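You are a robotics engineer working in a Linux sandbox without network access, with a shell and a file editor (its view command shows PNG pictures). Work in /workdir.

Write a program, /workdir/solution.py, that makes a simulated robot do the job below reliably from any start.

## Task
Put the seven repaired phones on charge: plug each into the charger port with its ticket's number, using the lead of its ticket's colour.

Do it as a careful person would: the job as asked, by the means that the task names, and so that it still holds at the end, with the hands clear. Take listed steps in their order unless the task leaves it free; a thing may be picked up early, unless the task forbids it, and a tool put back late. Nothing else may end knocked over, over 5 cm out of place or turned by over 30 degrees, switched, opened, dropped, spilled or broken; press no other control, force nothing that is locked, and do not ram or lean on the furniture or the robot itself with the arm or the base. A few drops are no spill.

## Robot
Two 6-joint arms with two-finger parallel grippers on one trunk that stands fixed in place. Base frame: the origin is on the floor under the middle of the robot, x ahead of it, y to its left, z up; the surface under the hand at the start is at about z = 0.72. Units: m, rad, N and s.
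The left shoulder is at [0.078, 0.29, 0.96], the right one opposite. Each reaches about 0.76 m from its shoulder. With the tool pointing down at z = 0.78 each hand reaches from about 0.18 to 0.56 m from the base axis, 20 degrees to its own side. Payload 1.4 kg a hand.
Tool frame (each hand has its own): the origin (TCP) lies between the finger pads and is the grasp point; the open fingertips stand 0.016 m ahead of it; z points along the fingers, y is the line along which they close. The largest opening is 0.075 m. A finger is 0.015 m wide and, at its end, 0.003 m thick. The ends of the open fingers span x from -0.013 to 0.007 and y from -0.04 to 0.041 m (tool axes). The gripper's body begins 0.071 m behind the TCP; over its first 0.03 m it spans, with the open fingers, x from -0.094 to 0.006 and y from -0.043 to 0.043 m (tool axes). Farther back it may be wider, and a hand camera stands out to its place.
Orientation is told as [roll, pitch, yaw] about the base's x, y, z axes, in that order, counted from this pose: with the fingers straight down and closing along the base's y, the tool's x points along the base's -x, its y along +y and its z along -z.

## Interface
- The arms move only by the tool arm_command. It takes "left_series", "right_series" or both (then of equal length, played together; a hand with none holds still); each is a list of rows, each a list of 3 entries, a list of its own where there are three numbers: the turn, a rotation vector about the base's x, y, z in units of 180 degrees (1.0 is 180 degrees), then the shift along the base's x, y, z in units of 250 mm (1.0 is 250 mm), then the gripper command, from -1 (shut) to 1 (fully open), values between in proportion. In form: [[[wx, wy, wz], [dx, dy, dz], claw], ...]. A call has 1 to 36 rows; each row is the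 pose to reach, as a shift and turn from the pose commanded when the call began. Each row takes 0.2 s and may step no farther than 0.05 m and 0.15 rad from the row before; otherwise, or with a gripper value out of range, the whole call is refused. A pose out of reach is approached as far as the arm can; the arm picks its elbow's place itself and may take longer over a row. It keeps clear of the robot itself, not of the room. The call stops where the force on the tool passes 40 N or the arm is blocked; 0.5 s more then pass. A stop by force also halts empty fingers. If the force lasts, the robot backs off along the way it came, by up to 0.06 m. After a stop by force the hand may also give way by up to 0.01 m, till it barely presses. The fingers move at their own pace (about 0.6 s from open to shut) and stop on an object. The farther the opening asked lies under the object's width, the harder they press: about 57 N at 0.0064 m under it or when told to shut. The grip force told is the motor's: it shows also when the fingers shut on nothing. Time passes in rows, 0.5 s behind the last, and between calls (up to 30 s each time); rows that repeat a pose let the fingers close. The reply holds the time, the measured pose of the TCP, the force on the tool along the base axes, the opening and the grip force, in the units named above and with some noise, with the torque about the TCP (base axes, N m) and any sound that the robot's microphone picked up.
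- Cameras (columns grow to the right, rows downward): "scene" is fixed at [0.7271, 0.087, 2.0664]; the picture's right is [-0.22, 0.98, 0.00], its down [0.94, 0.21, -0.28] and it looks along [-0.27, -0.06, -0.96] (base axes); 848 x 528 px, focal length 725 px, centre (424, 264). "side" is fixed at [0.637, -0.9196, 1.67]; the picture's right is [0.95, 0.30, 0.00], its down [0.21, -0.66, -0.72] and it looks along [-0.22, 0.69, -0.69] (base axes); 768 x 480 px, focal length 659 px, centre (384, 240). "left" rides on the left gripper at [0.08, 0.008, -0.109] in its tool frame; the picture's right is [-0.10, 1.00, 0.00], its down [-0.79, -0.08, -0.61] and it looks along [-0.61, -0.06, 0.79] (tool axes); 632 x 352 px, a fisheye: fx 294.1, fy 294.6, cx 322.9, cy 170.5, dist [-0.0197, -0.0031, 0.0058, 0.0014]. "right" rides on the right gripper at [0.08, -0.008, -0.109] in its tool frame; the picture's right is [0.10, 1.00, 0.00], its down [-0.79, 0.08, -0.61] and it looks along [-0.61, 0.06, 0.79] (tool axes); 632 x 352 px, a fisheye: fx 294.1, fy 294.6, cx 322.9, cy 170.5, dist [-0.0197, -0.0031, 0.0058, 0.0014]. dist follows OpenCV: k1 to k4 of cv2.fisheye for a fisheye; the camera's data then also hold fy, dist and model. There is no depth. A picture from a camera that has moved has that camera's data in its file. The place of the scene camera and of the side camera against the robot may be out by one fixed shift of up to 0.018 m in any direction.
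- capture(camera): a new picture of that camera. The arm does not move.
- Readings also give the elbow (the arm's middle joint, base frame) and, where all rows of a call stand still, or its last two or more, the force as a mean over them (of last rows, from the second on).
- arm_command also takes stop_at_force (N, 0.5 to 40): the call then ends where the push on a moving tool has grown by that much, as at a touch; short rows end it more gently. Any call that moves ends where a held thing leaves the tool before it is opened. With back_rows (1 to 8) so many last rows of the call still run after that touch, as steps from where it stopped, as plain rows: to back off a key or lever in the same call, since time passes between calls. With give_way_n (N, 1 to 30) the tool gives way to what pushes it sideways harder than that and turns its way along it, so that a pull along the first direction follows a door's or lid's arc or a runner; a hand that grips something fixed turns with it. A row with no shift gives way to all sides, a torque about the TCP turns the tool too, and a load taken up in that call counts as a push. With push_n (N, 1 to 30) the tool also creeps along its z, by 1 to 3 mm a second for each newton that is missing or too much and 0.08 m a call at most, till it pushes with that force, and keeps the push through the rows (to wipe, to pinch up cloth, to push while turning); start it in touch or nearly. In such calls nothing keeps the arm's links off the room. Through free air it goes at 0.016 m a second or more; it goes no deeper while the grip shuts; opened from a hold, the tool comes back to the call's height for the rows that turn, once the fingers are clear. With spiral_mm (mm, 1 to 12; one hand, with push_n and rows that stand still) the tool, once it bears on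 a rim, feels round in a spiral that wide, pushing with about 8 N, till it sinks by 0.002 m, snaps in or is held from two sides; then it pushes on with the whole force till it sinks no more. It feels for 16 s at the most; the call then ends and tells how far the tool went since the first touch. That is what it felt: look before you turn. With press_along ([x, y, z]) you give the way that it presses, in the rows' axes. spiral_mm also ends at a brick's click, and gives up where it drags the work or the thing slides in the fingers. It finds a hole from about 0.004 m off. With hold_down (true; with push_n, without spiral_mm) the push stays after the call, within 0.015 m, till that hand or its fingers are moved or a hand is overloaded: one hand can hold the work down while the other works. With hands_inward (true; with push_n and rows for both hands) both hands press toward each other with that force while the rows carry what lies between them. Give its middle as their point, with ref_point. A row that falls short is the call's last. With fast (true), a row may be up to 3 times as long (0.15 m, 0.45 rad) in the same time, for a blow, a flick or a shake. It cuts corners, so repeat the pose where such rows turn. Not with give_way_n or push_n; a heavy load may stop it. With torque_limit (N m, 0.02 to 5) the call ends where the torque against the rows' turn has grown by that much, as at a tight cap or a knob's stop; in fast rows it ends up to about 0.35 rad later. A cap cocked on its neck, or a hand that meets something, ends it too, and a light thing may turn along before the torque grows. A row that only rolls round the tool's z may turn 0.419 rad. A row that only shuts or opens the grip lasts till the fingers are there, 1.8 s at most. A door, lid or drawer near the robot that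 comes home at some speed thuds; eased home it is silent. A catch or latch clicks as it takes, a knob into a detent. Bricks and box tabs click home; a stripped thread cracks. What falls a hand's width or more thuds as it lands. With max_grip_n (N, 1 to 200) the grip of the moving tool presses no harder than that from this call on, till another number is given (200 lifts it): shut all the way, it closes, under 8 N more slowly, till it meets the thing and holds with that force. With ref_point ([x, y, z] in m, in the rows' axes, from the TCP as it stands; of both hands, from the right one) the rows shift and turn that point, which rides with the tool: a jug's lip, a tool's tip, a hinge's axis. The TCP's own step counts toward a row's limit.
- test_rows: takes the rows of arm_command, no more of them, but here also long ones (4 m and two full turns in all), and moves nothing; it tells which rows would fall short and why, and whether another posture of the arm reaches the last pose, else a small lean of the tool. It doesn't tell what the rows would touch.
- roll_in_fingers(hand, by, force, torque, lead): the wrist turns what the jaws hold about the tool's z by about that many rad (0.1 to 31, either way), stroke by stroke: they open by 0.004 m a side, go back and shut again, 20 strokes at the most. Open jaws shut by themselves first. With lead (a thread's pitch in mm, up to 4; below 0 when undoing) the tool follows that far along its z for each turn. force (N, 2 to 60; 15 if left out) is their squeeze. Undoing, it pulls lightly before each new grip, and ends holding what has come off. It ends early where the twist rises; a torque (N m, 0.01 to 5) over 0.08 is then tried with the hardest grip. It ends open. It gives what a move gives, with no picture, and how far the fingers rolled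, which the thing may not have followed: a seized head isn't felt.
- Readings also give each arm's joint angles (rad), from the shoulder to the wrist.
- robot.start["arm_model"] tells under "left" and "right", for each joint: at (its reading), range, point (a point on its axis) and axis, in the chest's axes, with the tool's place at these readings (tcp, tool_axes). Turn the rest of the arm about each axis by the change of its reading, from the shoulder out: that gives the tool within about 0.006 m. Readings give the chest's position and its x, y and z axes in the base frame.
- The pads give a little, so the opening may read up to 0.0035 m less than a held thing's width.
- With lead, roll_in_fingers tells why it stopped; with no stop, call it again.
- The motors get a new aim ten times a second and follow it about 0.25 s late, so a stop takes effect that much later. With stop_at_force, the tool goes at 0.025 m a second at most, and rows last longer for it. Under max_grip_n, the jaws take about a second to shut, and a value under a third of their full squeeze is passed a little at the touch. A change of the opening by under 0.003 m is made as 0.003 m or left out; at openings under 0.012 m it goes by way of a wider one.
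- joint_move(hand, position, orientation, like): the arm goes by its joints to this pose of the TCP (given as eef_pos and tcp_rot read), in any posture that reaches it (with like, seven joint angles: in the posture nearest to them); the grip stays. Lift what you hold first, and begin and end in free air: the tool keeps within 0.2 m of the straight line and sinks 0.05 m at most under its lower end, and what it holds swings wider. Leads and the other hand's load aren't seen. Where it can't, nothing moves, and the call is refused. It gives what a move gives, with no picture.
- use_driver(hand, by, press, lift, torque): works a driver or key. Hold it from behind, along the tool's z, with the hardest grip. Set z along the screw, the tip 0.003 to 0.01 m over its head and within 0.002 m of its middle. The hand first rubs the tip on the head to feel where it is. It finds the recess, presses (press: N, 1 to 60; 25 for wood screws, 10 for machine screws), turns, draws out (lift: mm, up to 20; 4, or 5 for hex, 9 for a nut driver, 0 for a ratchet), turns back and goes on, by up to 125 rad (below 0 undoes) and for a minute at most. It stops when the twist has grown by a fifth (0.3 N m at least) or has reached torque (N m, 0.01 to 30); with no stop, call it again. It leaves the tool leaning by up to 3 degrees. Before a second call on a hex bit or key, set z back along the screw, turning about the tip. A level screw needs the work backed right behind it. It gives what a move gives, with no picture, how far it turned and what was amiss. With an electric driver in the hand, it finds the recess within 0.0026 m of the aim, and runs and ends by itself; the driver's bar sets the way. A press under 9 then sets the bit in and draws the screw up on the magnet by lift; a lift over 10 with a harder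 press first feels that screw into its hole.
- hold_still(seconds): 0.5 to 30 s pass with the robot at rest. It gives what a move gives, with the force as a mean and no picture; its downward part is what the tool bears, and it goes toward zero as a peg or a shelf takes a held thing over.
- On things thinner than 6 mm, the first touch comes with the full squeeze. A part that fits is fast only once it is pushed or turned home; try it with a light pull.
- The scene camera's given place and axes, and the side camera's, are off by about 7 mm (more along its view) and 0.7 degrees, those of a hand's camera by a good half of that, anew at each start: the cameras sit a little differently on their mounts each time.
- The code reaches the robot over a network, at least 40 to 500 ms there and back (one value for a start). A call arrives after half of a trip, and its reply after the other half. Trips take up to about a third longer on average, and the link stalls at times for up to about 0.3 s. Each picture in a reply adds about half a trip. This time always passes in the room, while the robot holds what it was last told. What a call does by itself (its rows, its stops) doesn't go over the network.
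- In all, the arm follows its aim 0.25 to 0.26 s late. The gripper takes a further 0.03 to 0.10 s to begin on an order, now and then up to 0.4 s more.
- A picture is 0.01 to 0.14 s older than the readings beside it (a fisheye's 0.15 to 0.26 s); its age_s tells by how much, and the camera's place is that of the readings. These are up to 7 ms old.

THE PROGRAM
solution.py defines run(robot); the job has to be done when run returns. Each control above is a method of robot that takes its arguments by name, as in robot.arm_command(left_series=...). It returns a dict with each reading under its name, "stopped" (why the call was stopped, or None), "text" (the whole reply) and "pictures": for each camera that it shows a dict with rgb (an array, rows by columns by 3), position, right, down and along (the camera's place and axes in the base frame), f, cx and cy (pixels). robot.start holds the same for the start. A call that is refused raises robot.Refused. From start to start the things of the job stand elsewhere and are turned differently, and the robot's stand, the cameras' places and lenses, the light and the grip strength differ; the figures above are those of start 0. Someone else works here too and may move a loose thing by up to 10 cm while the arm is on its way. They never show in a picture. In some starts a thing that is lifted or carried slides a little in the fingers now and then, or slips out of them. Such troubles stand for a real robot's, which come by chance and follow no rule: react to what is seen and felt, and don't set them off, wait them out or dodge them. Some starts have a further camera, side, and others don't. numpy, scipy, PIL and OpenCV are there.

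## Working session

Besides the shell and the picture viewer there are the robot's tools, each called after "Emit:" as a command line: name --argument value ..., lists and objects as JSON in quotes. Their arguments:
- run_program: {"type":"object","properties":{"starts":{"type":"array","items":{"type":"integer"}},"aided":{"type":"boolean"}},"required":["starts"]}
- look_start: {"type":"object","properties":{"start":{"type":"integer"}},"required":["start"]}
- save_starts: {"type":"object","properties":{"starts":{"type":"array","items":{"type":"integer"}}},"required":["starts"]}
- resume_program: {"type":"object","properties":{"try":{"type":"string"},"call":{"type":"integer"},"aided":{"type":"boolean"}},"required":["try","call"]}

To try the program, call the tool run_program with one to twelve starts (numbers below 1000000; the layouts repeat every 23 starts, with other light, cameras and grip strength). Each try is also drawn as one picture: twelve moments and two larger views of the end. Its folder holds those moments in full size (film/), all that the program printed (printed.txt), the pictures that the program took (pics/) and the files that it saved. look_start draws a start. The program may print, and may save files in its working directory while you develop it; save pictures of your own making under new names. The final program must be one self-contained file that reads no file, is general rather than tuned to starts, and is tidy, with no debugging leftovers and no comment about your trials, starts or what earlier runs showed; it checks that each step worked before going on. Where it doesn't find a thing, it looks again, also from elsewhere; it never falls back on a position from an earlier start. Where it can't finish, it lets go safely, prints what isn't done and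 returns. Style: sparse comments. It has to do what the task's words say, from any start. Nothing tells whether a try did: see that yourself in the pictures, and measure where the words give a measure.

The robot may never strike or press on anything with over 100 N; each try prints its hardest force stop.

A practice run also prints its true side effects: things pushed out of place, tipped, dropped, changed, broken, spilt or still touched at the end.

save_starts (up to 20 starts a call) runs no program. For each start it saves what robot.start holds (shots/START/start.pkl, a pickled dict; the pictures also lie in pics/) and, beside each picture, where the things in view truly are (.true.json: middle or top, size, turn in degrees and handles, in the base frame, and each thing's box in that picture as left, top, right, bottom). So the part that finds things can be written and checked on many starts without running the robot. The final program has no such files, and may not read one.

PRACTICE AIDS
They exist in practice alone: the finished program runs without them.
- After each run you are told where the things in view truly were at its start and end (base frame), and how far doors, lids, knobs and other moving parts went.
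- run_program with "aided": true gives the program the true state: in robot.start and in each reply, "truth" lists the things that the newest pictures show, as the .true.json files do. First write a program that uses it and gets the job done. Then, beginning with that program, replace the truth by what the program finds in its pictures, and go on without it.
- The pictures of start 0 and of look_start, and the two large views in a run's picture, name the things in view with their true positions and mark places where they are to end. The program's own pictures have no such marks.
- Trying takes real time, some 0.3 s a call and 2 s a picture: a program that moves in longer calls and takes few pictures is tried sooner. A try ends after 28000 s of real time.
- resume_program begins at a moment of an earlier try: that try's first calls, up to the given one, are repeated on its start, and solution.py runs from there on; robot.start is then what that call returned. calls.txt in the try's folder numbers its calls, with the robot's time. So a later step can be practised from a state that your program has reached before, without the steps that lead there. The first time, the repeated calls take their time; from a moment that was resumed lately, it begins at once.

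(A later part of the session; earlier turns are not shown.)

```bash
cd /workdir; cat src/a_geometry.py src/b_rack.py
```

```text
"""Puts the seven repaired phones on charge.

All planning is done in the rack's frame: origin on the table under the middle of the
charger's face, x into the rack, y to the left, z up. The hand cameras find their own
pose in that frame from the rack's edges, so the arms' reading errors drop out.
"""
import itertools
from collections import namedtuple

import cv2
import numpy as np
from scipy.optimize import least_squares, linear_sum_assignment
from scipy.spatial.transform import Rotation

MM = 0.001
X, Y, Z = np.eye(3)
SIDES = {'left': 1, 'right': -1}
TABLE_HEIGHT = 0.72
inv = np.linalg.inv
norm = np.linalg.norm


# ---------------------------------------------------------------- geometry

def turn(vector):
    return Rotation.from_rotvec(vector).as_matrix()


def rotvec(matrix):
    return Rotation.from_matrix(matrix).as_rotvec()


def frame(position=(0, 0, 0), axes=np.eye(3)):
    pose = np.eye(4)
    pose[:3, :3], pose[:3, 3] = axes, position
    return pose


def flat(x, y, z, yaw=0.0):
    return frame((x, y, z), turn(Z * yaw))


def apply(pose, points):
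    return np.asarray(points, float) @ pose[:3, :3].T + pose[:3, 3]


def nudged(pose, step):
    """The pose turned about its own origin by step[:3] and shifted by step[3:]."""
    return frame(pose[:3, 3] + step[3:], turn(step[:3]) @ pose[:3, :3])


def shifted(pose, shift):
    return frame(pose[:3, 3] + shift, pose[:3, :3])


def gap(goal, pose):
    return np.r_[rotvec(goal[:3, :3] @ pose[:3, :3].T), goal[:3, 3] - pose[:3, 3]]


def heading(pose):
    return np.arctan2(pose[1, 0], pose[0, 0])


def squared(axes):
    u, _, v = np.linalg.svd(np.array(axes, float))
    return u @ v


def ramp(value, low, high):
    return np.clip((value - low) / (high - low), 0, 1)


def sample(image, uv):
    grid = uv.astype(np.float32).reshape(len(uv), -1, 2)
    values = cv2.remap(image, grid[..., 0], grid[..., 1], cv2.INTER_LINEAR)
    return values.reshape(uv.shape[:-1] + image.shape[2:])


def grown(mask, pixels):
    kernel = cv2.getStructuringElement(cv2.MORPH_ELLIPSE, (2 * pixels + 1,) * 2)
    return cv2.dilate(mask.astype(np.uint8), kernel) > 0


class Lens:
    def __init__(self, picture):
        self.focal = np.array([picture['f'], picture['fy']])
        self.centre = np.array([picture['cx'], picture['cy']])
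        self.terms = np.r_[picture['dist'][::-1], 1.0]
        rows, columns = np.indices(picture['rgb'].shape[:2])
        m = (np.dstack([columns, rows]) - self.centre) / self.focal
        radius = norm(m, axis=2) + 1e-9
        angle = radius
        for _ in range(6):
            angle = radius / np.polyval(self.terms, angle ** 2)
        self.rays = np.dstack([m * (np.sin(angle) / radius)[..., None], np.cos(angle)])
        self.rim = radius > 1.04
        self.rim[[0, 1, -2, -1]] = self.rim[:, [0, 1, -2, -1]] = True

    def project(self, pose, points):
        q = (points - pose[:3, 3]) @ pose[:3, :3]
        radius = np.hypot(q[..., 0], q[..., 1]) + 1e-12
        angle = np.arctan2(radius, q[..., 2])
        scale = angle * np.polyval(self.terms, angle ** 2) / radius
        return q[..., :2] * scale[..., None] * self.focal + self.centre


# ---------------------------------------------------------------- edge fitting

Edges = namedtuple('Edges', 'points along bright part')


def edges_of(lines):
    """Sample points on lines given as (from, to, bright side, count, part)."""
    rows = []
    for a, b, bright, count, part in lines:
        a, b = np.array(a, float), np.array(b, float)
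        rows += [(a + (b - a) * (k + 1) / (count + 1), (b - a) / norm(b - a), bright, part)
                 for k in range(count)]
    return Edges(*map(np.array, zip(*rows)))


def rectangle(middle, u, v, sign, counts, part):
    lines = []
    for s in (1, -1):
        lines.append((middle + s * v - u, middle + s * v + u, -s * sign * v / norm(v), counts[0], part))
        lines.append((middle + s * u - v, middle + s * u + v, -s * sign * u / norm(u), counts[1], part))
    return lines


def edge_normals(lens, pose, edges):
    uv = lens.project(pose, edges.points)
    along = lens.project(pose, edges.points + 1e-4 * edges.along) - uv
    bright = lens.project(pose, edges.points + 1e-4 * edges.bright) - uv
    normal = along[:, ::-1] * [-1, 1] / norm(along, axis=1, keepdims=True)
    return uv, normal * np.sign((normal * bright).sum(1))[:, None]


def edge_offsets(grey, uv, normal, reach):
    """How far along each normal the picture's edge lies, and how clear it is."""
    steps = np.arange(-reach - 1, reach + 1.01, 0.5)
    profile = sample(grey, uv[:, None] + steps[None, :, None] * normal[:, None])
    rise, steps, i = profile[:, 4:] - profile[:, :-4], steps[2:-2], np.arange(len(uv))
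    k = np.argmax((rise * np.exp(-0.5 * (steps / reach) ** 2))[:, 1:-1], 1) + 1
    for _ in range(2):
        k = np.clip(k + (rise[i, k + 1] > rise[i, k]) - (rise[i, k - 1] > rise[i, k]), 1, len(steps) - 2)
    a, b, c = rise[i, k - 1], rise[i, k], rise[i, k + 1]
    offset = steps[k] + 0.25 * (a - c) / np.minimum(a - 2 * b + c, -1e-6)
    return offset.clip(-reach, reach), ramp(b / (profile[i, k + 2] + 25), 0.08, 0.38) * (b >= a) * (b >= c)


EdgeFit = namedtuple('EdgeFit', 'pose information matched share')


def fit_edges(lens, grey, pose, edges, spread, reaches=(7, 5, 4, 3, 2, 2), guess=None):
    """The camera pose near `pose` at which the model's edges lie on the picture's."""
    step = np.zeros(6) if guess is None else gap(guess, pose)
    prior = np.diag(np.repeat(spread, 3) ** -2.0)
    if len(edges.points) < 10:
        return EdgeFit(pose, prior, 0, 0.0)
    for reach in reaches:
        uv, normal = edge_normals(lens, nudged(pose, step), edges)
        offset, clear = edge_offsets(grey, uv, normal, reach)
        slope = np.array([((lens.project(nudged(pose, step + d), edges.points) - uv) * normal).sum(1)
                          for d in 1e-5 * np.eye(6)]).T / 1e-5
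        change = np.zeros(6)
        for _ in range(6):
            weight = clear / (1 + ((offset - slope @ change) * 4 / reach) ** 2) ** 2
            information = slope.T @ (slope * weight[:, None]) + prior
            change = np.linalg.solve(information, slope.T @ (weight * offset) - prior @ step)
        step = step + change
    matched = (clear > 0.2) & (abs(offset - slope @ change) < 0.8)
    return EdgeFit(nudged(pose, step), information, matched.sum(), matched.mean())


def grey_of(rgb):
    return cv2.GaussianBlur(rgb.max(2).astype(np.float32), (0, 0), 0.6)


# ---------------------------------------------------------------- fingers

FINGER_BACK = MM * np.array([(5.45, 2.86, 13.9), (5.7, 7.6, -13.7), (6.0, 20.45, -45)])
FINGER_FRONT = MM * np.array([(-5.7, 0, 13.9), (-22, 0.3, -5), (-52, 2.45, -38)])
FINGER_TIP = MM * np.array([5.45, 0, 13.9])


def finger_edges(opening):
    lines = []
    for s in (1, -1):
        back, front, tip = [(p + Y * opening / 2) * [1, s, 1] for p in (FINGER_BACK, FINGER_FRONT, FINGER_TIP)]
        lines += [(back[k], back[k + 1], s * Y, 7, 'back') for k in (0, 1)]
        lines += [(front[k], front[k + 1], -s * Y, 7, 'front') for k in (0, 1)]
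        lines.append((tip + s * Y * MM, back[0] - s * Y * MM, Z, 3, 'tip'))
    return edges_of(lines)


def finger_mask(lens, mount, opening):
    mask = np.zeros(lens.rim.shape, np.uint8)
    root = MM * np.array([(6, 25, -55), (6, 26, -70), (6, 0, -70), (-60, 2, -60), (-30, 25, -60)])
    ends = (np.vstack([FINGER_TIP, FINGER_BACK[:2], FINGER_FRONT[:2]]),
            np.vstack([FINGER_BACK[1:], FINGER_FRONT[1:], root]))
    for s, corners in itertools.product((1, -1), ends):
        uv = lens.project(mount, (corners + Y * opening / 2) * [1, s, 1])
        cv2.fillConvexPoly(mask, cv2.convexHull((uv * 16).astype(np.int32)), 1, shift=4)
    top = lens.project(mount, MM * np.array([0, 0, -62.0]))
    mask[int(top[1]):, 110:530] = 1
    return (mask > 0) | lens.rim


# ---------------------------------------------------------------- rack

CHARGER = MM * np.array([(0, -107.3, 20.1), (148.6, 107.3, 58.3)])
BASE_FRONT, BASE_ENDS = 14.1 * MM, (-0.3655, 0.4475)
PHONE_Y = [0.157 + 0.08165 * k for k in (3, 2, 1, 0)] + [-0.157 - 0.08165 * k for k in (0, 1, 2)]
TICKET_X, TICKET_Z, TICKET_HALF = 48.1 * MM, 31.45 * MM, (31.5 * MM, 25.4 * MM)


def charger_port(number):
    return MM * np.array([0, (4 - number) * 28.0, 31.3])


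def phone_port(slot):
    return np.array([-0.8 * MM, PHONE_Y[slot], 25.1 * MM])


def ticket_pose(slot, skew):
    return flat(TICKET_X, PHONE_Y[slot], TICKET_Z, skew)


def rack_edges(skews):
    (x0, _, z0), (x1, y, z1) = CHARGER
    lines = [((x0, -y, z0), (x0, y, z0), Z, 24, 'charger'), ((x1, -y, z1), (x1, y, z1), -X, 12, 'charger'),
             ((BASE_FRONT, BASE_ENDS[0], 0), (BASE_FRONT, BASE_ENDS[1], 0), -X, 60, 'base')]
    for s in (1, -1):
        lines += [((x0, s * y, z0), (x0, s * y, z1), -s * Y, 5, 'flank'),
                  ((x0, s * y, z1), (x1, s * y, z1), -s * Y, 8, 'flank')]
    for k, skew in enumerate(skews):
        u, v, _, middle = ticket_pose(k, skew)[:3].T
        lines += rectangle(middle, u * TICKET_HALF[0], v * TICKET_HALF[1], 1, (6, 6), 'ticket %d' % k)
        lines += rectangle(charger_port(k + 1), Y * 6.75 * MM, Z * 2.87 * MM, -1, (3, 1), 'port')
        lines += rectangle(phone_port(k), Y * 4.3 * MM, Z * 1.2 * MM, -1, (3, 1), 'socket')
    return edges_of(lines)


def behind_charger(eye, points):
    ray = eye - points
    a, b = (CHARGER[0] + 0.5 * MM - points) / ray, (CHARGER[1] - 0.5 * MM - points) / ray
    enter, leave = np.minimum(a, b).max(-1), np.maximum(a, b).min(-1)
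    return (enter < leave) & (leave > 0)


def in_sight(edges, lens, pose, hidden):
    eye, points, part = pose[:3, 3], edges.points, edges.part
    ray = eye - points
    face_size = -ray[:, 0] / (ray ** 2).sum(1)
    seen = sample((~hidden).astype(np.float32), lens.project(pose, points)) > 0.99
    seen &= ~behind_charger(eye, points)
    seen &= (part != 'flank') | (ray[:, 1] * points[:, 1] < 0)
    seen &= (part != 'base') | (ray[:, 2] * BASE_FRONT < -ray[:, 0] * 0.017)
    seen &= ((part != 'socket') | (face_size > 3.3)) & ((part != 'port') | (face_size > 1.7))
    return Edges(*(column[seen] for column in edges))


def best_aim(lens, grey, pose, edges, hidden, reach):
    """The turn of the camera, up to `reach` pixels, that best lays the edges on the picture."""
    if len(edges.points) < 10:
        return pose
    uv, normal = edge_normals(lens, pose, edges)
    soft = cv2.GaussianBlur(np.log(grey + 25), (0, 0), 2)
    slope = np.dstack([cv2.Sobel(soft, -1, 1, 0), cv2.Sobel(soft, -1, 0, 1)]) / 8
    slope *= (~hidden / (norm(slope, axis=2) + 0.05))[..., None]
    angles = np.arange(-reach, reach + 1, 2) / lens.focal[0]
    turns = np.array(list(itertools.product(angles, angles, angles[::2])))
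    flow = np.array([lens.project(pose @ frame(axes=turn(d)), edges.points) - uv for d in 1e-4 * np.eye(3)]) / 1e-4
    score = (sample(slope, uv + np.einsum('tk,knd->tnd', turns, flow)) * normal).sum((1, 2))
    return pose @ frame(axes=turn(turns[score.argmax()]))


def track_rack(lens, grey, pose, edges, hidden, spread, reach):
    guess = best_aim(lens, grey, pose, in_sight(edges, lens, pose, hidden), hidden, reach) if reach else pose
    return fit_edges(lens, grey, pose, in_sight(edges, lens, guess, hidden), spread, guess=guess)


def find_rack(lens, grey, pose, edges, hidden):
    """Searches the whole table for the rack's pattern of light and dark; `pose` is in the base frame."""
    cell, corner = 0.008, np.array([-0.06, -0.42, 0])
    x, y = np.meshgrid(np.arange(corner[0], 0.17, cell), np.arange(corner[1], 0.5, cell), indexing='ij')
    pattern = np.zeros(x.shape, np.float32)
    pattern[(x < -0.02) | (y < BASE_ENDS[0] - 0.015) | (y > BASE_ENDS[1] + 0.015)] = 0.5
    pattern[(x > 0) & (x < 0.14) & (y > BASE_ENDS[0]) & (y < BASE_ENDS[1]) & (abs(y) > 0.14)] = -1
    pattern[(x > 0.01) & (x < 0.15) & (abs(y) < 0.09)] = 1
    for middle in PHONE_Y:
        pattern[(abs(x - TICKET_X) < TICKET_HALF[0]) & (abs(y - middle) < TICKET_HALF[1])] = 1
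    light = np.log(grey + 8)
    level = np.percentile(light[:150][~hidden[:150]], [8, 60]).mean()
    light = cv2.GaussianBlur((np.tanh(4 * (light - level)) * ~hidden).astype(np.float32), (0, 0), 1.5)
    x, y = np.meshgrid(np.arange(0.2, 0.95, cell), np.arange(-0.85, 0.85, cell), indexing='ij')
    grid, tilts, found = np.dstack([x, y, np.full(x.shape, TICKET_Z)]), np.radians([-6, -3, 0, 3, 6]), []
    for yaw, roll, pitch in itertools.product(np.radians(np.arange(-20, 21, 4)), tilts, tilts):
        camera = inv(flat(0, 0, TABLE_HEIGHT, yaw)) @ nudged(pose, np.r_[roll, pitch, 0, 0, 0, 0])
        match = cv2.matchTemplate(sample(light, lens.project(camera, grid)), pattern, cv2.TM_CCORR)
        at = np.unravel_index(match.argmax(), match.shape)
        found.append((match[at], shifted(camera, corner - grid[at] * [1, 1, 0])))
    fits = []
    for _, camera in sorted(found, key=lambda item: -item[0])[:4]:
        for reach in (10, 0):
            fit = track_rack(lens, grey, camera, edges, hidden, (0.06, 0.03), reach)
            camera = fit.pose
        fits.append(fit)
    return max(fits, key=lambda fit: fit.matched)
```

```bash
cd /workdir; cat src/c_view.py
```

```text
# ---------------------------------------------------------------- leads in a picture

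HUES = {'green': -2.6, 'yellow': -1.53, 'orange': -0.75, 'red': 0.0, 'purple': 1.18, 'blue': 2.03}
COLOURS = list(HUES) + ['white']
TABLE_ZONE = ((-0.34, 0.008), (-0.48, 0.56))

Kind = namedtuple('Kind', 'name length width height shell')
WIDE = Kind('wide', 25 * MM, 15.5 * MM, 7.6 * MM, 12 * MM)
NARROW = Kind('narrow', 22 * MM, 11.5 * MM, 6.4 * MM, 7.5 * MM)
SLEEVE = (9 * MM, 3.6 * MM, 2.6 * MM)

Plug = namedtuple('Plug', 'colour kind pose misfit seen')


def hue_of(tone):
    """Nearest hue and saturation of colours that are given relative to the table's."""
    hue = np.arctan2(tone[..., 2] - tone[..., 1], tone[..., 0] - tone[..., 1])
    nearest = np.cos(hue[..., None] - np.array(list(HUES.values()), np.float32)).argmax(-1)
    return nearest, np.ptp(tone, axis=-1) / (tone.max(-1) + 0.05)


def plug_solids(kind):
    """Corners of a plug's body, top face, sleeve and metal shell; the origin is the body's middle."""
    box = np.array(list(itertools.product((1, -1), repeat=3))) / 2
    ring = np.array([(0, np.cos(a), np.sin(a)) for a in np.arange(8) * np.pi / 4])
    body, end = box * kind[1:4], X * kind.length / 2
    sleeve = np.vstack([ring * SLEEVE[1] - end, ring * SLEEVE[2] - end - X * SLEEVE[0]])
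    shell = box * [kind.shell, 0.72 * kind.width, 0.5 * kind.height] + end + X * kind.shell / 2
    return body, body[::2], sleeve, shell


def outside(corners, pixels):
    """Signed distance of pixels from the convex outline of the corners."""
    hull = corners[cv2.convexHull(corners.astype(np.float32), returnPoints=False)[:, 0]]
    side = np.roll(hull, -1, 0) - hull
    normal = side[:, ::-1] * [1, -1] / (norm(side, axis=1, keepdims=True) + 1e-9)
    return (pixels @ normal.T - (hull * normal).sum(1)).max(1)


class View:
    """A hand camera's picture, with the camera's pose in the rack's frame."""

    def __init__(self, lens, rgb, pose, fingers):
        self.lens, self.rgb, self.pose, self.fingers = lens, rgb, pose, fingers
        rays = lens.rays @ pose[:3, :3].T
        ground = pose[:3, 3] - rays * (pose[2, 3] / np.minimum(rays[..., 2:], -1e-3))
        self.table = ~grown(fingers, 1)
        for axis, (low, high) in enumerate(TABLE_ZONE):
            self.table &= (ground[..., axis] > low) & (ground[..., axis] < high)
        middle = self.table & (ground[..., 0] > -0.24) & (ground[..., 1] > -0.4) & (ground[..., 1] < 0.48)
        self.tone = self.relative_to_table(rgb, middle if middle.sum() > 500 else ~fingers)
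        nearest, saturation = hue_of(self.tone)
        lit = ramp(self.tone.max(2), 0.2, 0.35)
        strong = grown((saturation * lit > 0.42) & ~fingers, 2)
        tint = ramp(saturation, 0.04, 0.65) * lit * strong
        self.share = {colour: (tint * (nearest == k)).astype(np.float32) for k, colour in enumerate(HUES)}
        red, blue = self.tone[..., 0], self.tone[..., 2]
        pale = ramp((blue - red) / (blue + 0.05), 0.03, 0.15) * ramp(blue, 0.4, 0.8)
        self.share['white'] = ((pale + ramp(blue, 1.15, 1.75)) / 2 * ~strong).astype(np.float32)
        self.leads = sum(self.share.values())

    def relative_to_table(self, rgb, where):
        usual = np.median(rgb[where], 0)
        plain = self.table & (abs(np.log((rgb + 1.0) / usual)).max(2) < 0.35)
        small = np.where(plain[..., None], rgb, usual).astype(np.uint8)[::4, ::4]
        local = cv2.resize(cv2.medianBlur(np.ascontiguousarray(small), 19).astype(np.float32), rgb.shape[1::-1])
        return rgb / (cv2.GaussianBlur(local, (0, 0), 8) + 1)

    def project(self, points):
        return self.lens.project(self.pose, points)

    def at(self, image, points):
        return sample(image.astype(np.float32, copy=False), self.project(points))

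    def fit_plug(self, colour, kind, guess, moves=((X * MM, Y * MM), (Z / 20,)), where=None):
        """Lays a plug's outline on the picture; other leads and the fingers may hide part of it."""
        solids, levels = plug_solids(kind), (0.55, 1, 0.9, 0.25) if colour == 'white' else (1, 0, 1, 0)
        steps = np.array([np.r_[0, 0, 0, d] for d in moves[0]] + [np.r_[w, 0, 0, 0] for w in moves[1]])
        known = (self.table if where is None else where) * (1 - ramp(self.leads - self.share[colour], 0.2, 0.6))
        state = np.zeros(len(steps))
        outline = lambda v, solid: self.project(apply(nudged(guess, v @ steps), solid))
        for margin in (4 * MM, 2.5 * MM):
            box = outline(state, solids[0] + np.sign(solids[0]) * [margin, margin, margin / 3])
            region = cv2.fillConvexPoly(np.zeros(known.shape, np.uint8), cv2.convexHull(box.round().astype(np.int32)), 1)
            rows, columns = np.nonzero(region * known)
            if len(rows) < 40:
                return Plug(colour, kind, guess, 9.0, 0.0)
            pixels, weight, share = np.c_[columns, rows], known[rows, columns], self.share[colour][rows, columns]

            def cover(v):
                model = np.max([level * (0.5 - 0.5 * np.tanh(outside(outline(v, solid), pixels)))
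                                for solid, level in zip(solids, levels) if level], 0)
                return model * np.clip((weight * model) @ share / ((weight * model) @ model + 1e-6), 0.7, 1.05)

            state = least_squares(lambda v: np.r_[weight * (cover(v) - share), 0.05 * v], state,
                                  max_nfev=12, xtol=0.01, ftol=1e-3).x
        model, body = cover(state), outline(state, solids[0])
        misfit = weight @ (model - share) ** 2 / (weight @ model ** 2 + 1)
        seen = weight[outside(body, pixels) < 0].sum() / cv2.contourArea(cv2.convexHull(body.astype(np.float32)))
        return Plug(colour, kind, nudged(guess, state @ steps), misfit, min(seen, 1.0))

    def plugs(self, colour, near=None, radius=0.05):
        """Fits of both kinds at every spot where a plug of this colour may lie on the table."""
        cell = 1.5 * MM
        zone = TABLE_ZONE if near is None else [(c - radius - 0.04, c + radius + 0.04) for c in near[:2]]
        x, y = np.meshgrid(np.arange(*zone[0], cell), np.arange(*zone[1], cell), indexing='ij')
        own = ramp(self.share[colour], 0.1, 0.6) * self.table
        layers = [self.at(own, np.dstack([x, y, 0 * x + z * MM])) for z in (1.2, 3.5, 5.8)]
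        solid, low = np.min(layers, 0), layers[1]
        blobs = cv2.GaussianBlur(solid, (0, 0), 3.5 * MM / cell)
        peaks = np.argwhere((blobs > 0.5) & (blobs == cv2.dilate(blobs, np.ones((11, 11)))))
        inner = np.array(list(itertools.product((-8, -4, 0, 4, 8), (-4, 0, 4))))
        outer = np.array([(a, b) for a in (-8, -3, 3, 8) for b in (-10.5, 10.5)] + [(16, -4), (16, 0), (16, 4)]
                         + [(-17, 7), (-17, -7)])
        tail = np.array([(-15, 0), (-18, 0), (-21, 0), (-24, 0)])
        yaws = np.arange(36) * np.pi / 18
        spin = np.array([turn(Z * a)[:2, :2] for a in yaws]) * MM / cell
        shifts = np.array(list(itertools.product(range(-4, 5, 2), repeat=2)))
        found = []
        for peak in sorted(peaks, key=lambda p: -blobs[tuple(p)])[:10]:
            def mean(image, points):
                cells = peak + shifts[:, None, None] + np.einsum('yab,nb->yna', spin, points)
                return sample(image, cells[..., ::-1]).mean(-1)

            score = mean(solid, inner) - mean(solid, outer) + 0.5 * mean(low, tail)
            s, a = np.unravel_index(score.argmax(), score.shape)
            spot = np.array([zone[0][0], zone[1][0]]) + (peak + shifts[s]) * cell
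            if score[s, a] > 0.6 and all(norm(spot - fits[0].pose[:2, 3]) > 0.012 for fits in found):
                found.append([self.fit_plug(colour, kind, flat(*spot, kind.height / 2, yaws[a]))
                              for kind in (WIDE, NARROW)])
        return found


# ---------------------------------------------------------------- tickets

GLYPHS = """
....###.... ...####.... ...#####... ......###.. ..#######.. ....###.... .#########.
..#####.... ..#######.. ..#######.. .....####.. .########.. ...######.. .#########.
.######.... .###..###.. .###..###.. ....#####.. .###....... ..###.###.. ......####.
..#.###.... .###...###. ..#....###. ....#####.. .###....... .###....... ......###..
....###.... .......##.. .......##.. ...##.###.. .###.###... .###....... ......###..
....###.... ......###.. ....#####.. ..###.###.. .########.. .#######... .....###...
....###.... .....###... ....####... ..##..###.. .#########. .########.. .....###...
....###.... ....####... ....#####.. .##...###.. ..#....###. .###...###. ....###....
....###.... ...###..... .......###. .##...###.. .......###. .###...###. ....###....
....###.... ..###...... .##....###. ########### .......###. .###...###. ...###.....
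....###.... ..###...... .###..####. ......####. .###...###. .###...##.. ...###.....
.#########. .#########. .########.. ......###.. ..#######.. ..#######.. ...###.....
.#########. .#########. ..######... .......##.. ..######... ...#####... ...###.....
"""
DIGITS = np.array([[[c == '#' for c in word] for word in line.split()]
                   for line in GLYPHS.strip().splitlines()], float).swapaxes(0, 1)

Ticket = namedtuple('Ticket', 'colour number skew clarity')


def read_ticket(view, slot):
    """Colour, number and skew of one ticket, or None where it can't be made out."""
    pose = ticket_pose(slot, 0)
    edges = edges_of(rectangle(pose[:3, 3], X * TICKET_HALF[0], Y * TICKET_HALF[1], 1, (8, 8), 'ticket'))
    hidden = view.at(grown(view.fingers, 2), edges.points) > 0
    if hidden.any() or behind_charger(view.pose[:3, 3], edges.points).any():
        return None
    uv, normal = edge_normals(view.lens, view.pose, edges)
    offset, clear = edge_offsets(grey_of(view.rgb), uv, normal, 3)
    moves = (np.cross(Z, edges.points - pose[:3, 3]), X, Y, edges.bright)
    slope = np.array([((view.project(edges.points + 1e-4 * m) - uv) * normal).sum(1) / 1e-4 for m in moves]).T
    skew = np.linalg.lstsq(slope * clear[:, None], offset * clear, rcond=None)[0][0]
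    x, y = np.meshgrid(np.arange(13, -26, -1) * MM, np.arange(19, -20, -1) * MM, indexing='ij')
    patch = view.at(view.tone, apply(ticket_pose(slot, skew), np.dstack([x, y, 0 * x])))
    paper = np.median(patch[:, [0, -1]], (0, 1))
    ink = norm(patch - paper, axis=2)[:, 3:-3].reshape(13, 3, 11, 3).mean((1, 3))
    likeness = np.array([np.corrcoef(ink.ravel(), digit.ravel())[0, 1] for digit in DIGITS])
    second, best = np.sort(likeness)[-2:]
    if not (best > 0.7 and best - second > 0.05):
        return None
    nearest, saturation = hue_of(paper)
    return Ticket(COLOURS[nearest] if saturation > 0.38 else 'white', likeness.argmax() + 1, skew, best)
```

```bash
cd /workdir; cat src/d_arm.py src/e_job.py dev/x1.py dev/tail.py dev/load.py dev/build.sh
```

```text
# ---------------------------------------------------------------- arms

JOINTS = [0, 1, 3, 4, 5, 6]
STIFFNESS = np.array([80, 80, 80, 10, 10, 10.0])
DOWN = np.diag([-1.0, 1.0, -1.0])
FULL_OPENING = 0.075


class Trouble(Exception):
    """A step that didn't work and may be tried again."""


def hand(x, y, z, yaw=0.0, lean=25):
    """A tool pose with the fingers leaning forward by `lean` degrees."""
    return frame((x, y, z), turn(Z * yaw) @ turn(-Y * np.radians(lean)) @ DOWN)


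def camera_pose(picture):
    return frame(picture['position'], squared(np.transpose([picture[k] for k in ('right', 'down', 'along')])))


class Chain:
    def __init__(self, model, chest):
        self.home, self.limits, points, axes = (np.array(model[k])[JOINTS] for k in ('at', 'range', 'point', 'axis'))
        self.points, self.axes = points + chest, axes / norm(axes, axis=1, keepdims=True)
        self.tool = frame(np.add(model['tcp'], chest), squared(model['tool_axes']).T)

    def forward(self, joints):
        pose, axes, points = np.eye(4), [], []
        for axis, point, spin in zip(self.axes, self.points, turn(self.axes * (joints - self.home)[:, None])):
            axes.append(pose[:3, :3] @ axis)
            points.append(apply(pose, point))
            pose = pose @ frame(point - spin @ point, spin)
        pose = pose @ self.tool
        return pose, np.c_[axes, np.cross(axes, pose[:3, 3] - points)].T

    def inverse(self, goal, joints):
        for _ in range(25):
            pose, jacobian = self.forward(joints)
            error = gap(goal, pose)
            if abs(error).max() < 2e-5:
                break
            step = np.linalg.solve(jacobian.T @ jacobian + 1e-5 * np.eye(6), jacobian.T @ error)
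            joints = joints + step * min(1, 0.4 / abs(step).max())
        return joints, norm(error)


class Calibration:
    """Kalman filter for the rack's place and for each arm's joint offsets."""

    def __init__(self):
        self.state = np.zeros(28)
        self.variance = np.diag(np.r_[0.3, 0.3, 0.004, 0.3, ([0.03] * 6 + [0.004] * 3 + [0.002] * 3) * 2] ** 2)
        self.state[0] = 0.5

    def parts(self, side, state=None):
        state = self.state if state is None else state
        own = state[4:16] if side == 'left' else state[16:]
        return flat(state[0], state[1], TABLE_HEIGHT + state[2], state[3]), own[:6], nudged(np.eye(4), own[6:])

    def tool(self, arm, state=None):
        rack, offsets, wrist = self.parts(arm.side, state)
        return inv(rack) @ arm.chain.forward(arm.joints + offsets)[0] @ arm.model_error @ wrist

    def update(self, arm, fit):
        noise = inv(fit.information) + np.diag(np.repeat([0.004, 0.0015], 3) ** 2)
        state = self.state
        for _ in range(3):
            camera = self.tool(arm, state) @ arm.mount
            slope = np.array([gap(self.tool(arm, state + d) @ arm.mount, camera) for d in 1e-5 * np.eye(28)]).T / 1e-5
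            gain = self.variance @ slope.T @ inv(slope @ self.variance @ slope.T + noise)
            state = self.state + gain @ (gap(fit.pose, camera) + slope @ (state - self.state))
        self.state, self.variance = state, self.variance - gain @ slope @ self.variance


class Arm:
    def __init__(self, robot, side, calibration):
        self.robot, self.side, self.calibration = robot, side, calibration
        self.chain = Chain(robot.start['arm_model'][side], np.array(robot.start['chest position']))
        self.read(robot.start)
        picture = robot.start['pictures'][side]
        self.lens = Lens(picture)
        self.given_mount = self.mount = inv(self.reading) @ camera_pose(picture)
        self.backdrop = grey_of(picture['rgb'])
        self.commanded, self.claw, self.correction = self.reading, 1.0, np.zeros(6)
        self.held = None

    def read(self, reply):
        value = lambda name: np.array(reply[self.side + '_' + name])
        self.reading = frame(value('eef_pos'), Rotation.from_euler('xyz', value('tcp_rot')).as_matrix() @ DOWN)
        self.joints, self.opening = value('joint angles')[JOINTS], float(value('gripper_width'))

    @property
    def model_error(self):
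        return inv(self.chain.forward(self.joints)[0]) @ self.reading

    @property
    def pose(self):
        """Where the tool truly is, in the rack's frame."""
        return nudged(self.calibration.tool(self), self.correction)

    def solve(self, goal, seed):
        rack, offsets, wrist = self.calibration.parts(self.side)
        joints, miss = self.chain.inverse(rack @ goal @ inv(self.model_error @ wrist), seed + offsets)
        return joints - offsets, miss

    def room(self, goal):
        """How far, in rad, the joints stay from their ends at this pose; below 0 if it's out of reach."""
        joints, miss = self.solve(goal, self.chain.home)
        low, high = self.chain.limits.T
        return -1.0 if miss > 1e-3 else min((joints - low).min(), (high - joints).min(), joints[2] - 0.35)

    def command_for(self, goal, force=None, at=None):
        """The command under which the soft joints bring the tool to `goal` while it pushes with `force`."""
        joints, miss = self.solve(nudged(goal, -self.correction), self.joints)
        if miss > 0.01:
            raise Trouble('the %s arm cannot reach there' % self.side)
        if force is not None:
            axes = self.calibration.parts(self.side)[0][:3, :3]
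            load = np.r_[axes @ np.cross(goal[:3, :3] @ at, force), axes @ force]
            joints = joints + self.chain.forward(joints)[1].T @ load / STIFFNESS
        return self.chain.forward(joints)[0] @ self.model_error

    def play(self, commands, stride=0.03, rest=2):
        """Runs through the commands; tells why the arm stopped, if it did, and what was heard."""
        path = [self.commanded]
        for command in commands:
            origin, step = path[-1], gap(command, path[-1])
            count = int(max(norm(step[3:]) / stride, norm(step[:3]) / 0.12)) + 1
            path += [nudged(origin, step * (k + 1) / count) for k in range(count)]
        path, heard = path[1:] + path[-1:] * rest, ''
        while path:
            steps = [gap(pose, self.commanded) for pose in path[:36]]
            rows = [[list(step[:3] / np.pi), list(step[3:] / 0.25), self.claw] for step in steps]
            reply = self.robot.arm_command(**{self.side + '_series': rows})
            self.read(reply)
            heard += ' '.join(line for line in reply['text'].splitlines() if line.startswith('heard'))
            if reply['stopped']:
                self.commanded = self.reading
                note('STOP', self.side, reply['stopped'][:150])  #D
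                return reply['stopped'], heard
            self.commanded, path = path[:36][-1], path[36:]
        return None, heard

    def move(self, *goals, **pace):
        stopped, _ = self.play([self.command_for(goal) for goal in goals], **pace)
        if stopped:
            raise Trouble('the %s arm was stopped on its way' % self.side)
        self.commanded = nudged(self.commanded, 0.5 * gap(self.reading, self.commanded))

    def set_jaws(self, opening):
        self.claw = float(np.clip(2 * opening / FULL_OPENING - 1, -1, 1))

    def work_jaws(self, opening):
        self.set_jaws(opening)
        self.play([self.commanded], rest=4)

    def picture(self):
        picture = self.robot.capture(camera=self.side)['pictures'][self.side]
        self.reading = camera_pose(picture) @ inv(self.given_mount)
        if self.opening > FULL_OPENING - MM:
            self.backdrop = np.maximum(self.backdrop, grey_of(picture['rgb']))
        return picture['rgb']

    def find_mount(self):
        """Places the camera on the hand by the open fingers, which stay dark in every picture."""
        fit = fit_edges(self.lens, self.backdrop, self.given_mount, finger_edges(FULL_OPENING), (0.005, 0.004),
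                        (22, 16, 12, 8, 5, 4, 3, 2, 2))
        note('mount', self.side, fit.share, gap(fit.pose, self.given_mount) * 1e3)  #D
        if fit.share > 0.6:
            self.mount = fit.pose


# ---------------------------------------------------------------- the job

TRAVEL_HEIGHT = 0.085
CARRY_HEIGHT = 0.048


def tip_of(kind):
    return X * (kind.length / 2 + kind.shell)


def grip_pose(plug_pose, kind, inset=4 * MM, lift=0.0):
    """The tool pose whose fingertips stand `lift` over the table, `inset` ahead of the plug's rear."""
    tool = hand(0, 0, 0)
    foot = flat(*plug_pose[:2, 3], 0, heading(plug_pose))
    return foot @ shifted(tool, X * (inset - kind.length / 2) + Z * lift - apply(tool, FINGER_TIP))


class Job:
    def __init__(self, robot):
        self.calibration = Calibration()
        self.arms = [Arm(robot, side, self.calibration) for side in SIDES]
        self.edges = rack_edges([0] * 7)
        self.tickets, self.loose, self.seated = {}, {}, set()

    # ------------------------------------------------------------ seeing

    def look(self, arm):
        rgb, fingers = arm.picture(), finger_mask(arm.lens, arm.mount, arm.opening)
        hidden, expected = grown(fingers, 3), self.calibration.tool(arm) @ arm.mount
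        for spread, reach in (((0.008, 0.003), 6), ((0.03, 0.01), 16)):
            fit = track_rack(arm.lens, grey_of(rgb), expected, self.edges, hidden, spread, reach)
            if fit.share > 0.5:
                self.calibration.update(arm, fit)
                arm.correction = gap(fit.pose @ inv(arm.mount), self.calibration.tool(arm))
                break
        view = View(arm.lens, rgb, arm.pose @ arm.mount, fingers)
        note('look', arm.side, fit.matched, fit.share, gap(fit.pose, expected) * 1e3, view=view, arm=arm)  #D
        return view

    def locate_rack(self):
        for arm in self.arms:
            for x, y, z in ((0.38, 0.19, 0.93), (0.33, 0.12, 0.97), (0.43, 0.26, 0.95)):
                arm.play([hand(x, y * SIDES[arm.side], z)])
                grey = grey_of(arm.picture())
                arm.find_mount()
                hidden = grown(finger_mask(arm.lens, arm.mount, arm.opening), 3)
                fit = find_rack(arm.lens, grey, arm.reading @ arm.mount, self.edges, hidden)
                note('rack', fit.matched, fit.share)  #D
                if fit.matched > 100 and fit.share > 0.65:
                    self.calibration.update(arm, fit)
                    break
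            else:
                raise Trouble('the rack was not found')

    def survey(self):
        views = []
        for arm in self.arms:
            s = SIDES[arm.side]
            self.make_way(arm)
            for x, y, z, lean in ((-0.07, 0.25, 0.21, 25), (-0.19, 0.30, 0.16, 15), (-0.19, 0.09, 0.16, 15)):
                arm.move(hand(x, 0.03 + s * y, z, lean=lean))
                views.append(self.look(arm))
            arm.find_mount()
        for slot in range(7):
            readings = [ticket for ticket in (read_ticket(view, slot) for view in views) if ticket]
            self.tickets[slot] = max(readings, key=lambda ticket: ticket.clarity)
        note('tickets', list(self.tickets.values()))  #D
        self.edges = rack_edges([self.tickets[slot].skew for slot in range(7)])
        for colour in COLOURS:
            self.note_plugs(colour, views)

    def note_plugs(self, colour, views, near=None, radius=0.05):
        """Updates where this lead's loose plugs lie; tells the kinds that were seen."""
        places = []
        for view in views:
            for fits in view.plugs(colour, near, radius):
                best = min(fits, key=lambda plug: plug.misfit)
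                distance = norm(best.pose[:3, 3] - view.pose[:3, 3])
                if best.misfit < 0.25 and best.seen > 0.45:
                    worth = best.seen * (0.3 - best.misfit) / distance ** 2
                    same = [p for p in places if norm(p[0][1][0].pose[:2, 3] - best.pose[:2, 3]) < 0.015]
                    same[0].append((worth, fits)) if same else places.append([(worth, fits)])
        kinds = [kind for kind in (WIDE, NARROW) if (colour, kind) not in self.seated]
        if not places:
            return []
        merit = np.array([[sum(worth * (0.3 - fits[kind is NARROW].misfit) for worth, fits in place)
                           for kind in kinds] for place in places])
        seen = []
        for i, k in zip(*linear_sum_assignment(-merit)):
            plug = max(places[i], key=lambda item: item[0])[1][kinds[k] is NARROW]
            self.loose[colour, plug.kind] = plug
            note('plug', colour, plug.kind.name, plug.pose[:2, 3], np.degrees(heading(plug.pose)), plug.misfit, plug.seen, len(places))  #D
            seen.append(plug.kind)
        return seen

    # ------------------------------------------------------------ moving about

    def make_way(self, arm):
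        for other in self.arms:
            if other is not arm:
                park = hand(0.26, 0.32 * SIDES[other.side], 0.97, lean=10)
                if norm(gap(park, other.reading)[3:]) > 0.02:
                    other.play([shifted(other.reading, Z * max(0, 0.85 - other.reading[2, 3])), park], rest=0)

    def travel(self, arm, goal, height=TRAVEL_HEIGHT, **pace):
        """To the goal by way of a safe height."""
        here = arm.pose
        lifted = [shifted(pose, Z * max(0, height - pose[2, 3])) for pose in (here, goal)]
        arm.move(*(lifted if norm(gap(goal, here)[3:5]) > 0.02 else []), goal, **pace)

    def target(self, colour, kind):
        slot = next(slot for slot, ticket in self.tickets.items() if ticket.colour == colour)
        return charger_port(self.tickets[slot].number) if kind is WIDE else phone_port(slot)

    # ------------------------------------------------------------ picking up

    def pick(self, arm, colour, kind):
        self.make_way(arm)
        arm.set_jaws(kind.width + 14 * MM)
        plug = self.loose[colour, kind]
        self.travel(arm, grip_pose(plug.pose, kind, -0.03, 0.05))
        if kind not in self.note_plugs(colour, [self.look(arm)], plug.pose[:3, 3]):
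            raise Trouble('the %s %s plug is not where it was' % (kind.name, colour))
        plug = self.loose[colour, kind]
        self.travel(arm, grip_pose(plug.pose, kind, lift=0.016), 0.05)
        plug = self.look(arm).fit_plug(colour, kind, plug.pose)
        goal = grip_pose(plug.pose, kind, lift=-1.5 * MM)
        arm.play([arm.command_for(goal)], stride=0.006)
        note('down', gap(arm.pose, goal) * 1e3, plug.misfit)  #D
        arm.work_jaws(0)
        view = self.look(arm)
        lying = flat(*apply(arm.pose, apply(inv(goal), plug.pose[:3, 3]))[:2], kind.height / 2, heading(arm.pose @ frame(axes=DOWN)))
        plug = view.fit_plug(colour, kind, lying)
        arm.held = plug._replace(pose=inv(arm.pose) @ plug.pose)
        note('held', arm.opening, apply(arm.pose, FINGER_TIP)[2] * 1e3, arm.held.pose[:3, 3] * 1e3, gap(plug.pose, lying) * 1e3, plug.misfit, plug.seen)  #D
        del self.loose[colour, kind]

    # ------------------------------------------------------------ plugging in

    def holding_at(self, arm, tip):
        """The tool pose that puts the held plug's tip at this point, square to the rack."""
        return frame(tip - tip_of(arm.held.kind)) @ inv(arm.held.pose)

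def run(robot):
    job=Job(robot); job.locate_rack(); job.survey()
    for arm,colour,kind in ((job.arms[1],'yellow',NARROW),(job.arms[1],'white',WIDE),(job.arms[0],'red',NARROW)):
        job.pick(arm,colour,kind); port=job.target(colour,kind); tip=tip_of(kind); at=apply(arm.held.pose,tip)
        job.travel(arm,job.holding_at(arm,port-X*.03),CARRY_HEIGHT+.012); job.look(arm)
        arm.move(job.holding_at(arm,port-X*.008)); job.look(arm)
        trim=np.zeros(6)
        def cmd(d,f): return arm.command_for(nudged(job.holding_at(arm,port+np.array(d)*MM+X*f*.33*MM),trim),X*f,at)
        def where(): return (apply(arm.pose,at)-port)*1e3
        def err(d):
            e=gap(job.holding_at(arm,port+np.array(d)*MM),arm.pose); e[3:]=(np.array(d)-where())*MM; e[3]=0; return e
        for k in range(4):
            arm.play([cmd([-11,0,0],0),cmd([-8,0,0],0),cmd([-4,0,0],0)]); e=err([-4,0,0]); note('free',where(),e[:3]*57.3)
            trim+=.8*np.r_[e[:3],e[3:]-np.cross(e[:3],arm.pose[:3,:3]@at)*[0,1,1]]
        job.look(arm)
        for y,z in ((3,0),(0,3),(0,-3),(2,0),(-2,0),(0,2),(0,-2),(1,0),(0,1),(0,0),(-1,0),(0,-1)):
            arm.play([cmd([-11,y,z],0),cmd([-11,y,z],0),cmd([-8,y,z],0),cmd([-4,y,z],0),cmd([-1,y,z],0),cmd([1,y,z],2)]); a=where()
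            _,h=arm.play([cmd([x,y,z],f) for x,f in ((2,4),(3,7),(4,7),(4,7),(3,4),(2,1))]); note('peck',y,z,a,where(),h)
            if where()[0]>a[0]+2 or h or where()[0]>3: break
        job.look(arm)
        for top in (10,14,18):
            d=where(); _,h=arm.play([cmd([d[0]+x,y,z],f*top) for x,f in ((1,.3),(2,.55),(3,.8),(4,1),(4,1),(4,1),(4,.7),(4,.4),(4,.1))]); note('push',top,where(),h)
            if h: break
        job.look(arm)
        arm.work_jaws(kind.width+7*MM); arm.held=None; job.seated.add((colour,kind))
        arm.move(shifted(arm.pose,[-.012,0,.03])); arm.move(shifted(arm.pose,[-.03,0,.02])); job.look(arm)

import pickle as _pk, time as _t
_LOG=[]; _N=[0]; _ROBOT=[None]
np.set_printoptions(precision=2,suppress=True,linewidth=200)
def _fmt(a):
    if isinstance(a,(float,np.floating)): return '%.4g'%a
    if isinstance(a,np.ndarray) and abs(a).max()<1 and a.size<4: return str(np.round(a*1e3,1))+'mm'
    return str(a)
def note(*a,view=None,arm=None):
    line='%d %s'%(_N[0],' '.join(map(_fmt,a))); rec=dict(line=line,call=_N[0])
    if view is not None: rec.update(jpg=cv2.imencode('.png',view.rgb)[1],pose=view.pose,mount=arm.mount,opening=arm.opening,side=arm.side,held=arm.held and (arm.held.colour,arm.held.kind.name,arm.held.pose),rack=arm.calibration.parts(arm.side)[0],truth=_ROBOT[0].truth)
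    _LOG.append(rec)
class _Spy:
    def __init__(s,r): s.r=r; s.start=r.start; s.Refused=r.Refused; s.truth=None
    def __getattr__(s,n):
        def f(**k):
            _N[0]+=1; rep=getattr(s.r,n)(**k); s.truth=rep.get('truth'); s.last=rep; return rep
        return f
_run=run
def run(robot):
    _ROBOT[0]=_Spy(robot); t=_t.time()
    try: _run(_ROBOT[0])
    finally:
        open('notes.txt','w').write('\n'.join(r['line'] for r in _LOG)+'\n'); _pk.dump(_LOG,open('notes.pkl','wb')); print('real %d s'%(_t.time()-t))
import pickle,glob,time,sys
for f in sorted(glob.glob('/workdir/src/[a-y]_*.py')): exec(compile(open(f).read(),f,'exec'))
np.set_printoptions(precision=3,suppress=True,linewidth=170)
def frames(run):
    last=None; out=[]
    for tag,r in pickle.load(open(run+'/log.pkl','rb')):
        if 'left_eef_pos' in r: last=r
        for c,p in r.get('pictures',{}).items():
            if c in('left','right'): out.append((tag,c,p,last,r.get('truth')))
    return out
def draw_plug(im,view,p,sc=1,col=(0,255,0)):
    for s in [plug_solids(p.kind)[k] for k in (0,2,3)]:
        uv=(view.project(apply(p.pose,s))+.5)*sc-.5
        cv2.polylines(im,[cv2.convexHull((uv*16).astype(np.int32))],True,col,1,cv2.LINE_AA,4)
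#!/bin/bash
# build.sh [main file]
cd /workdir; cat src/[a-y]_*.py ${1:-src/z_main.py} dev/tail.py > solution.py; python3 -m py_compile solution.py
```

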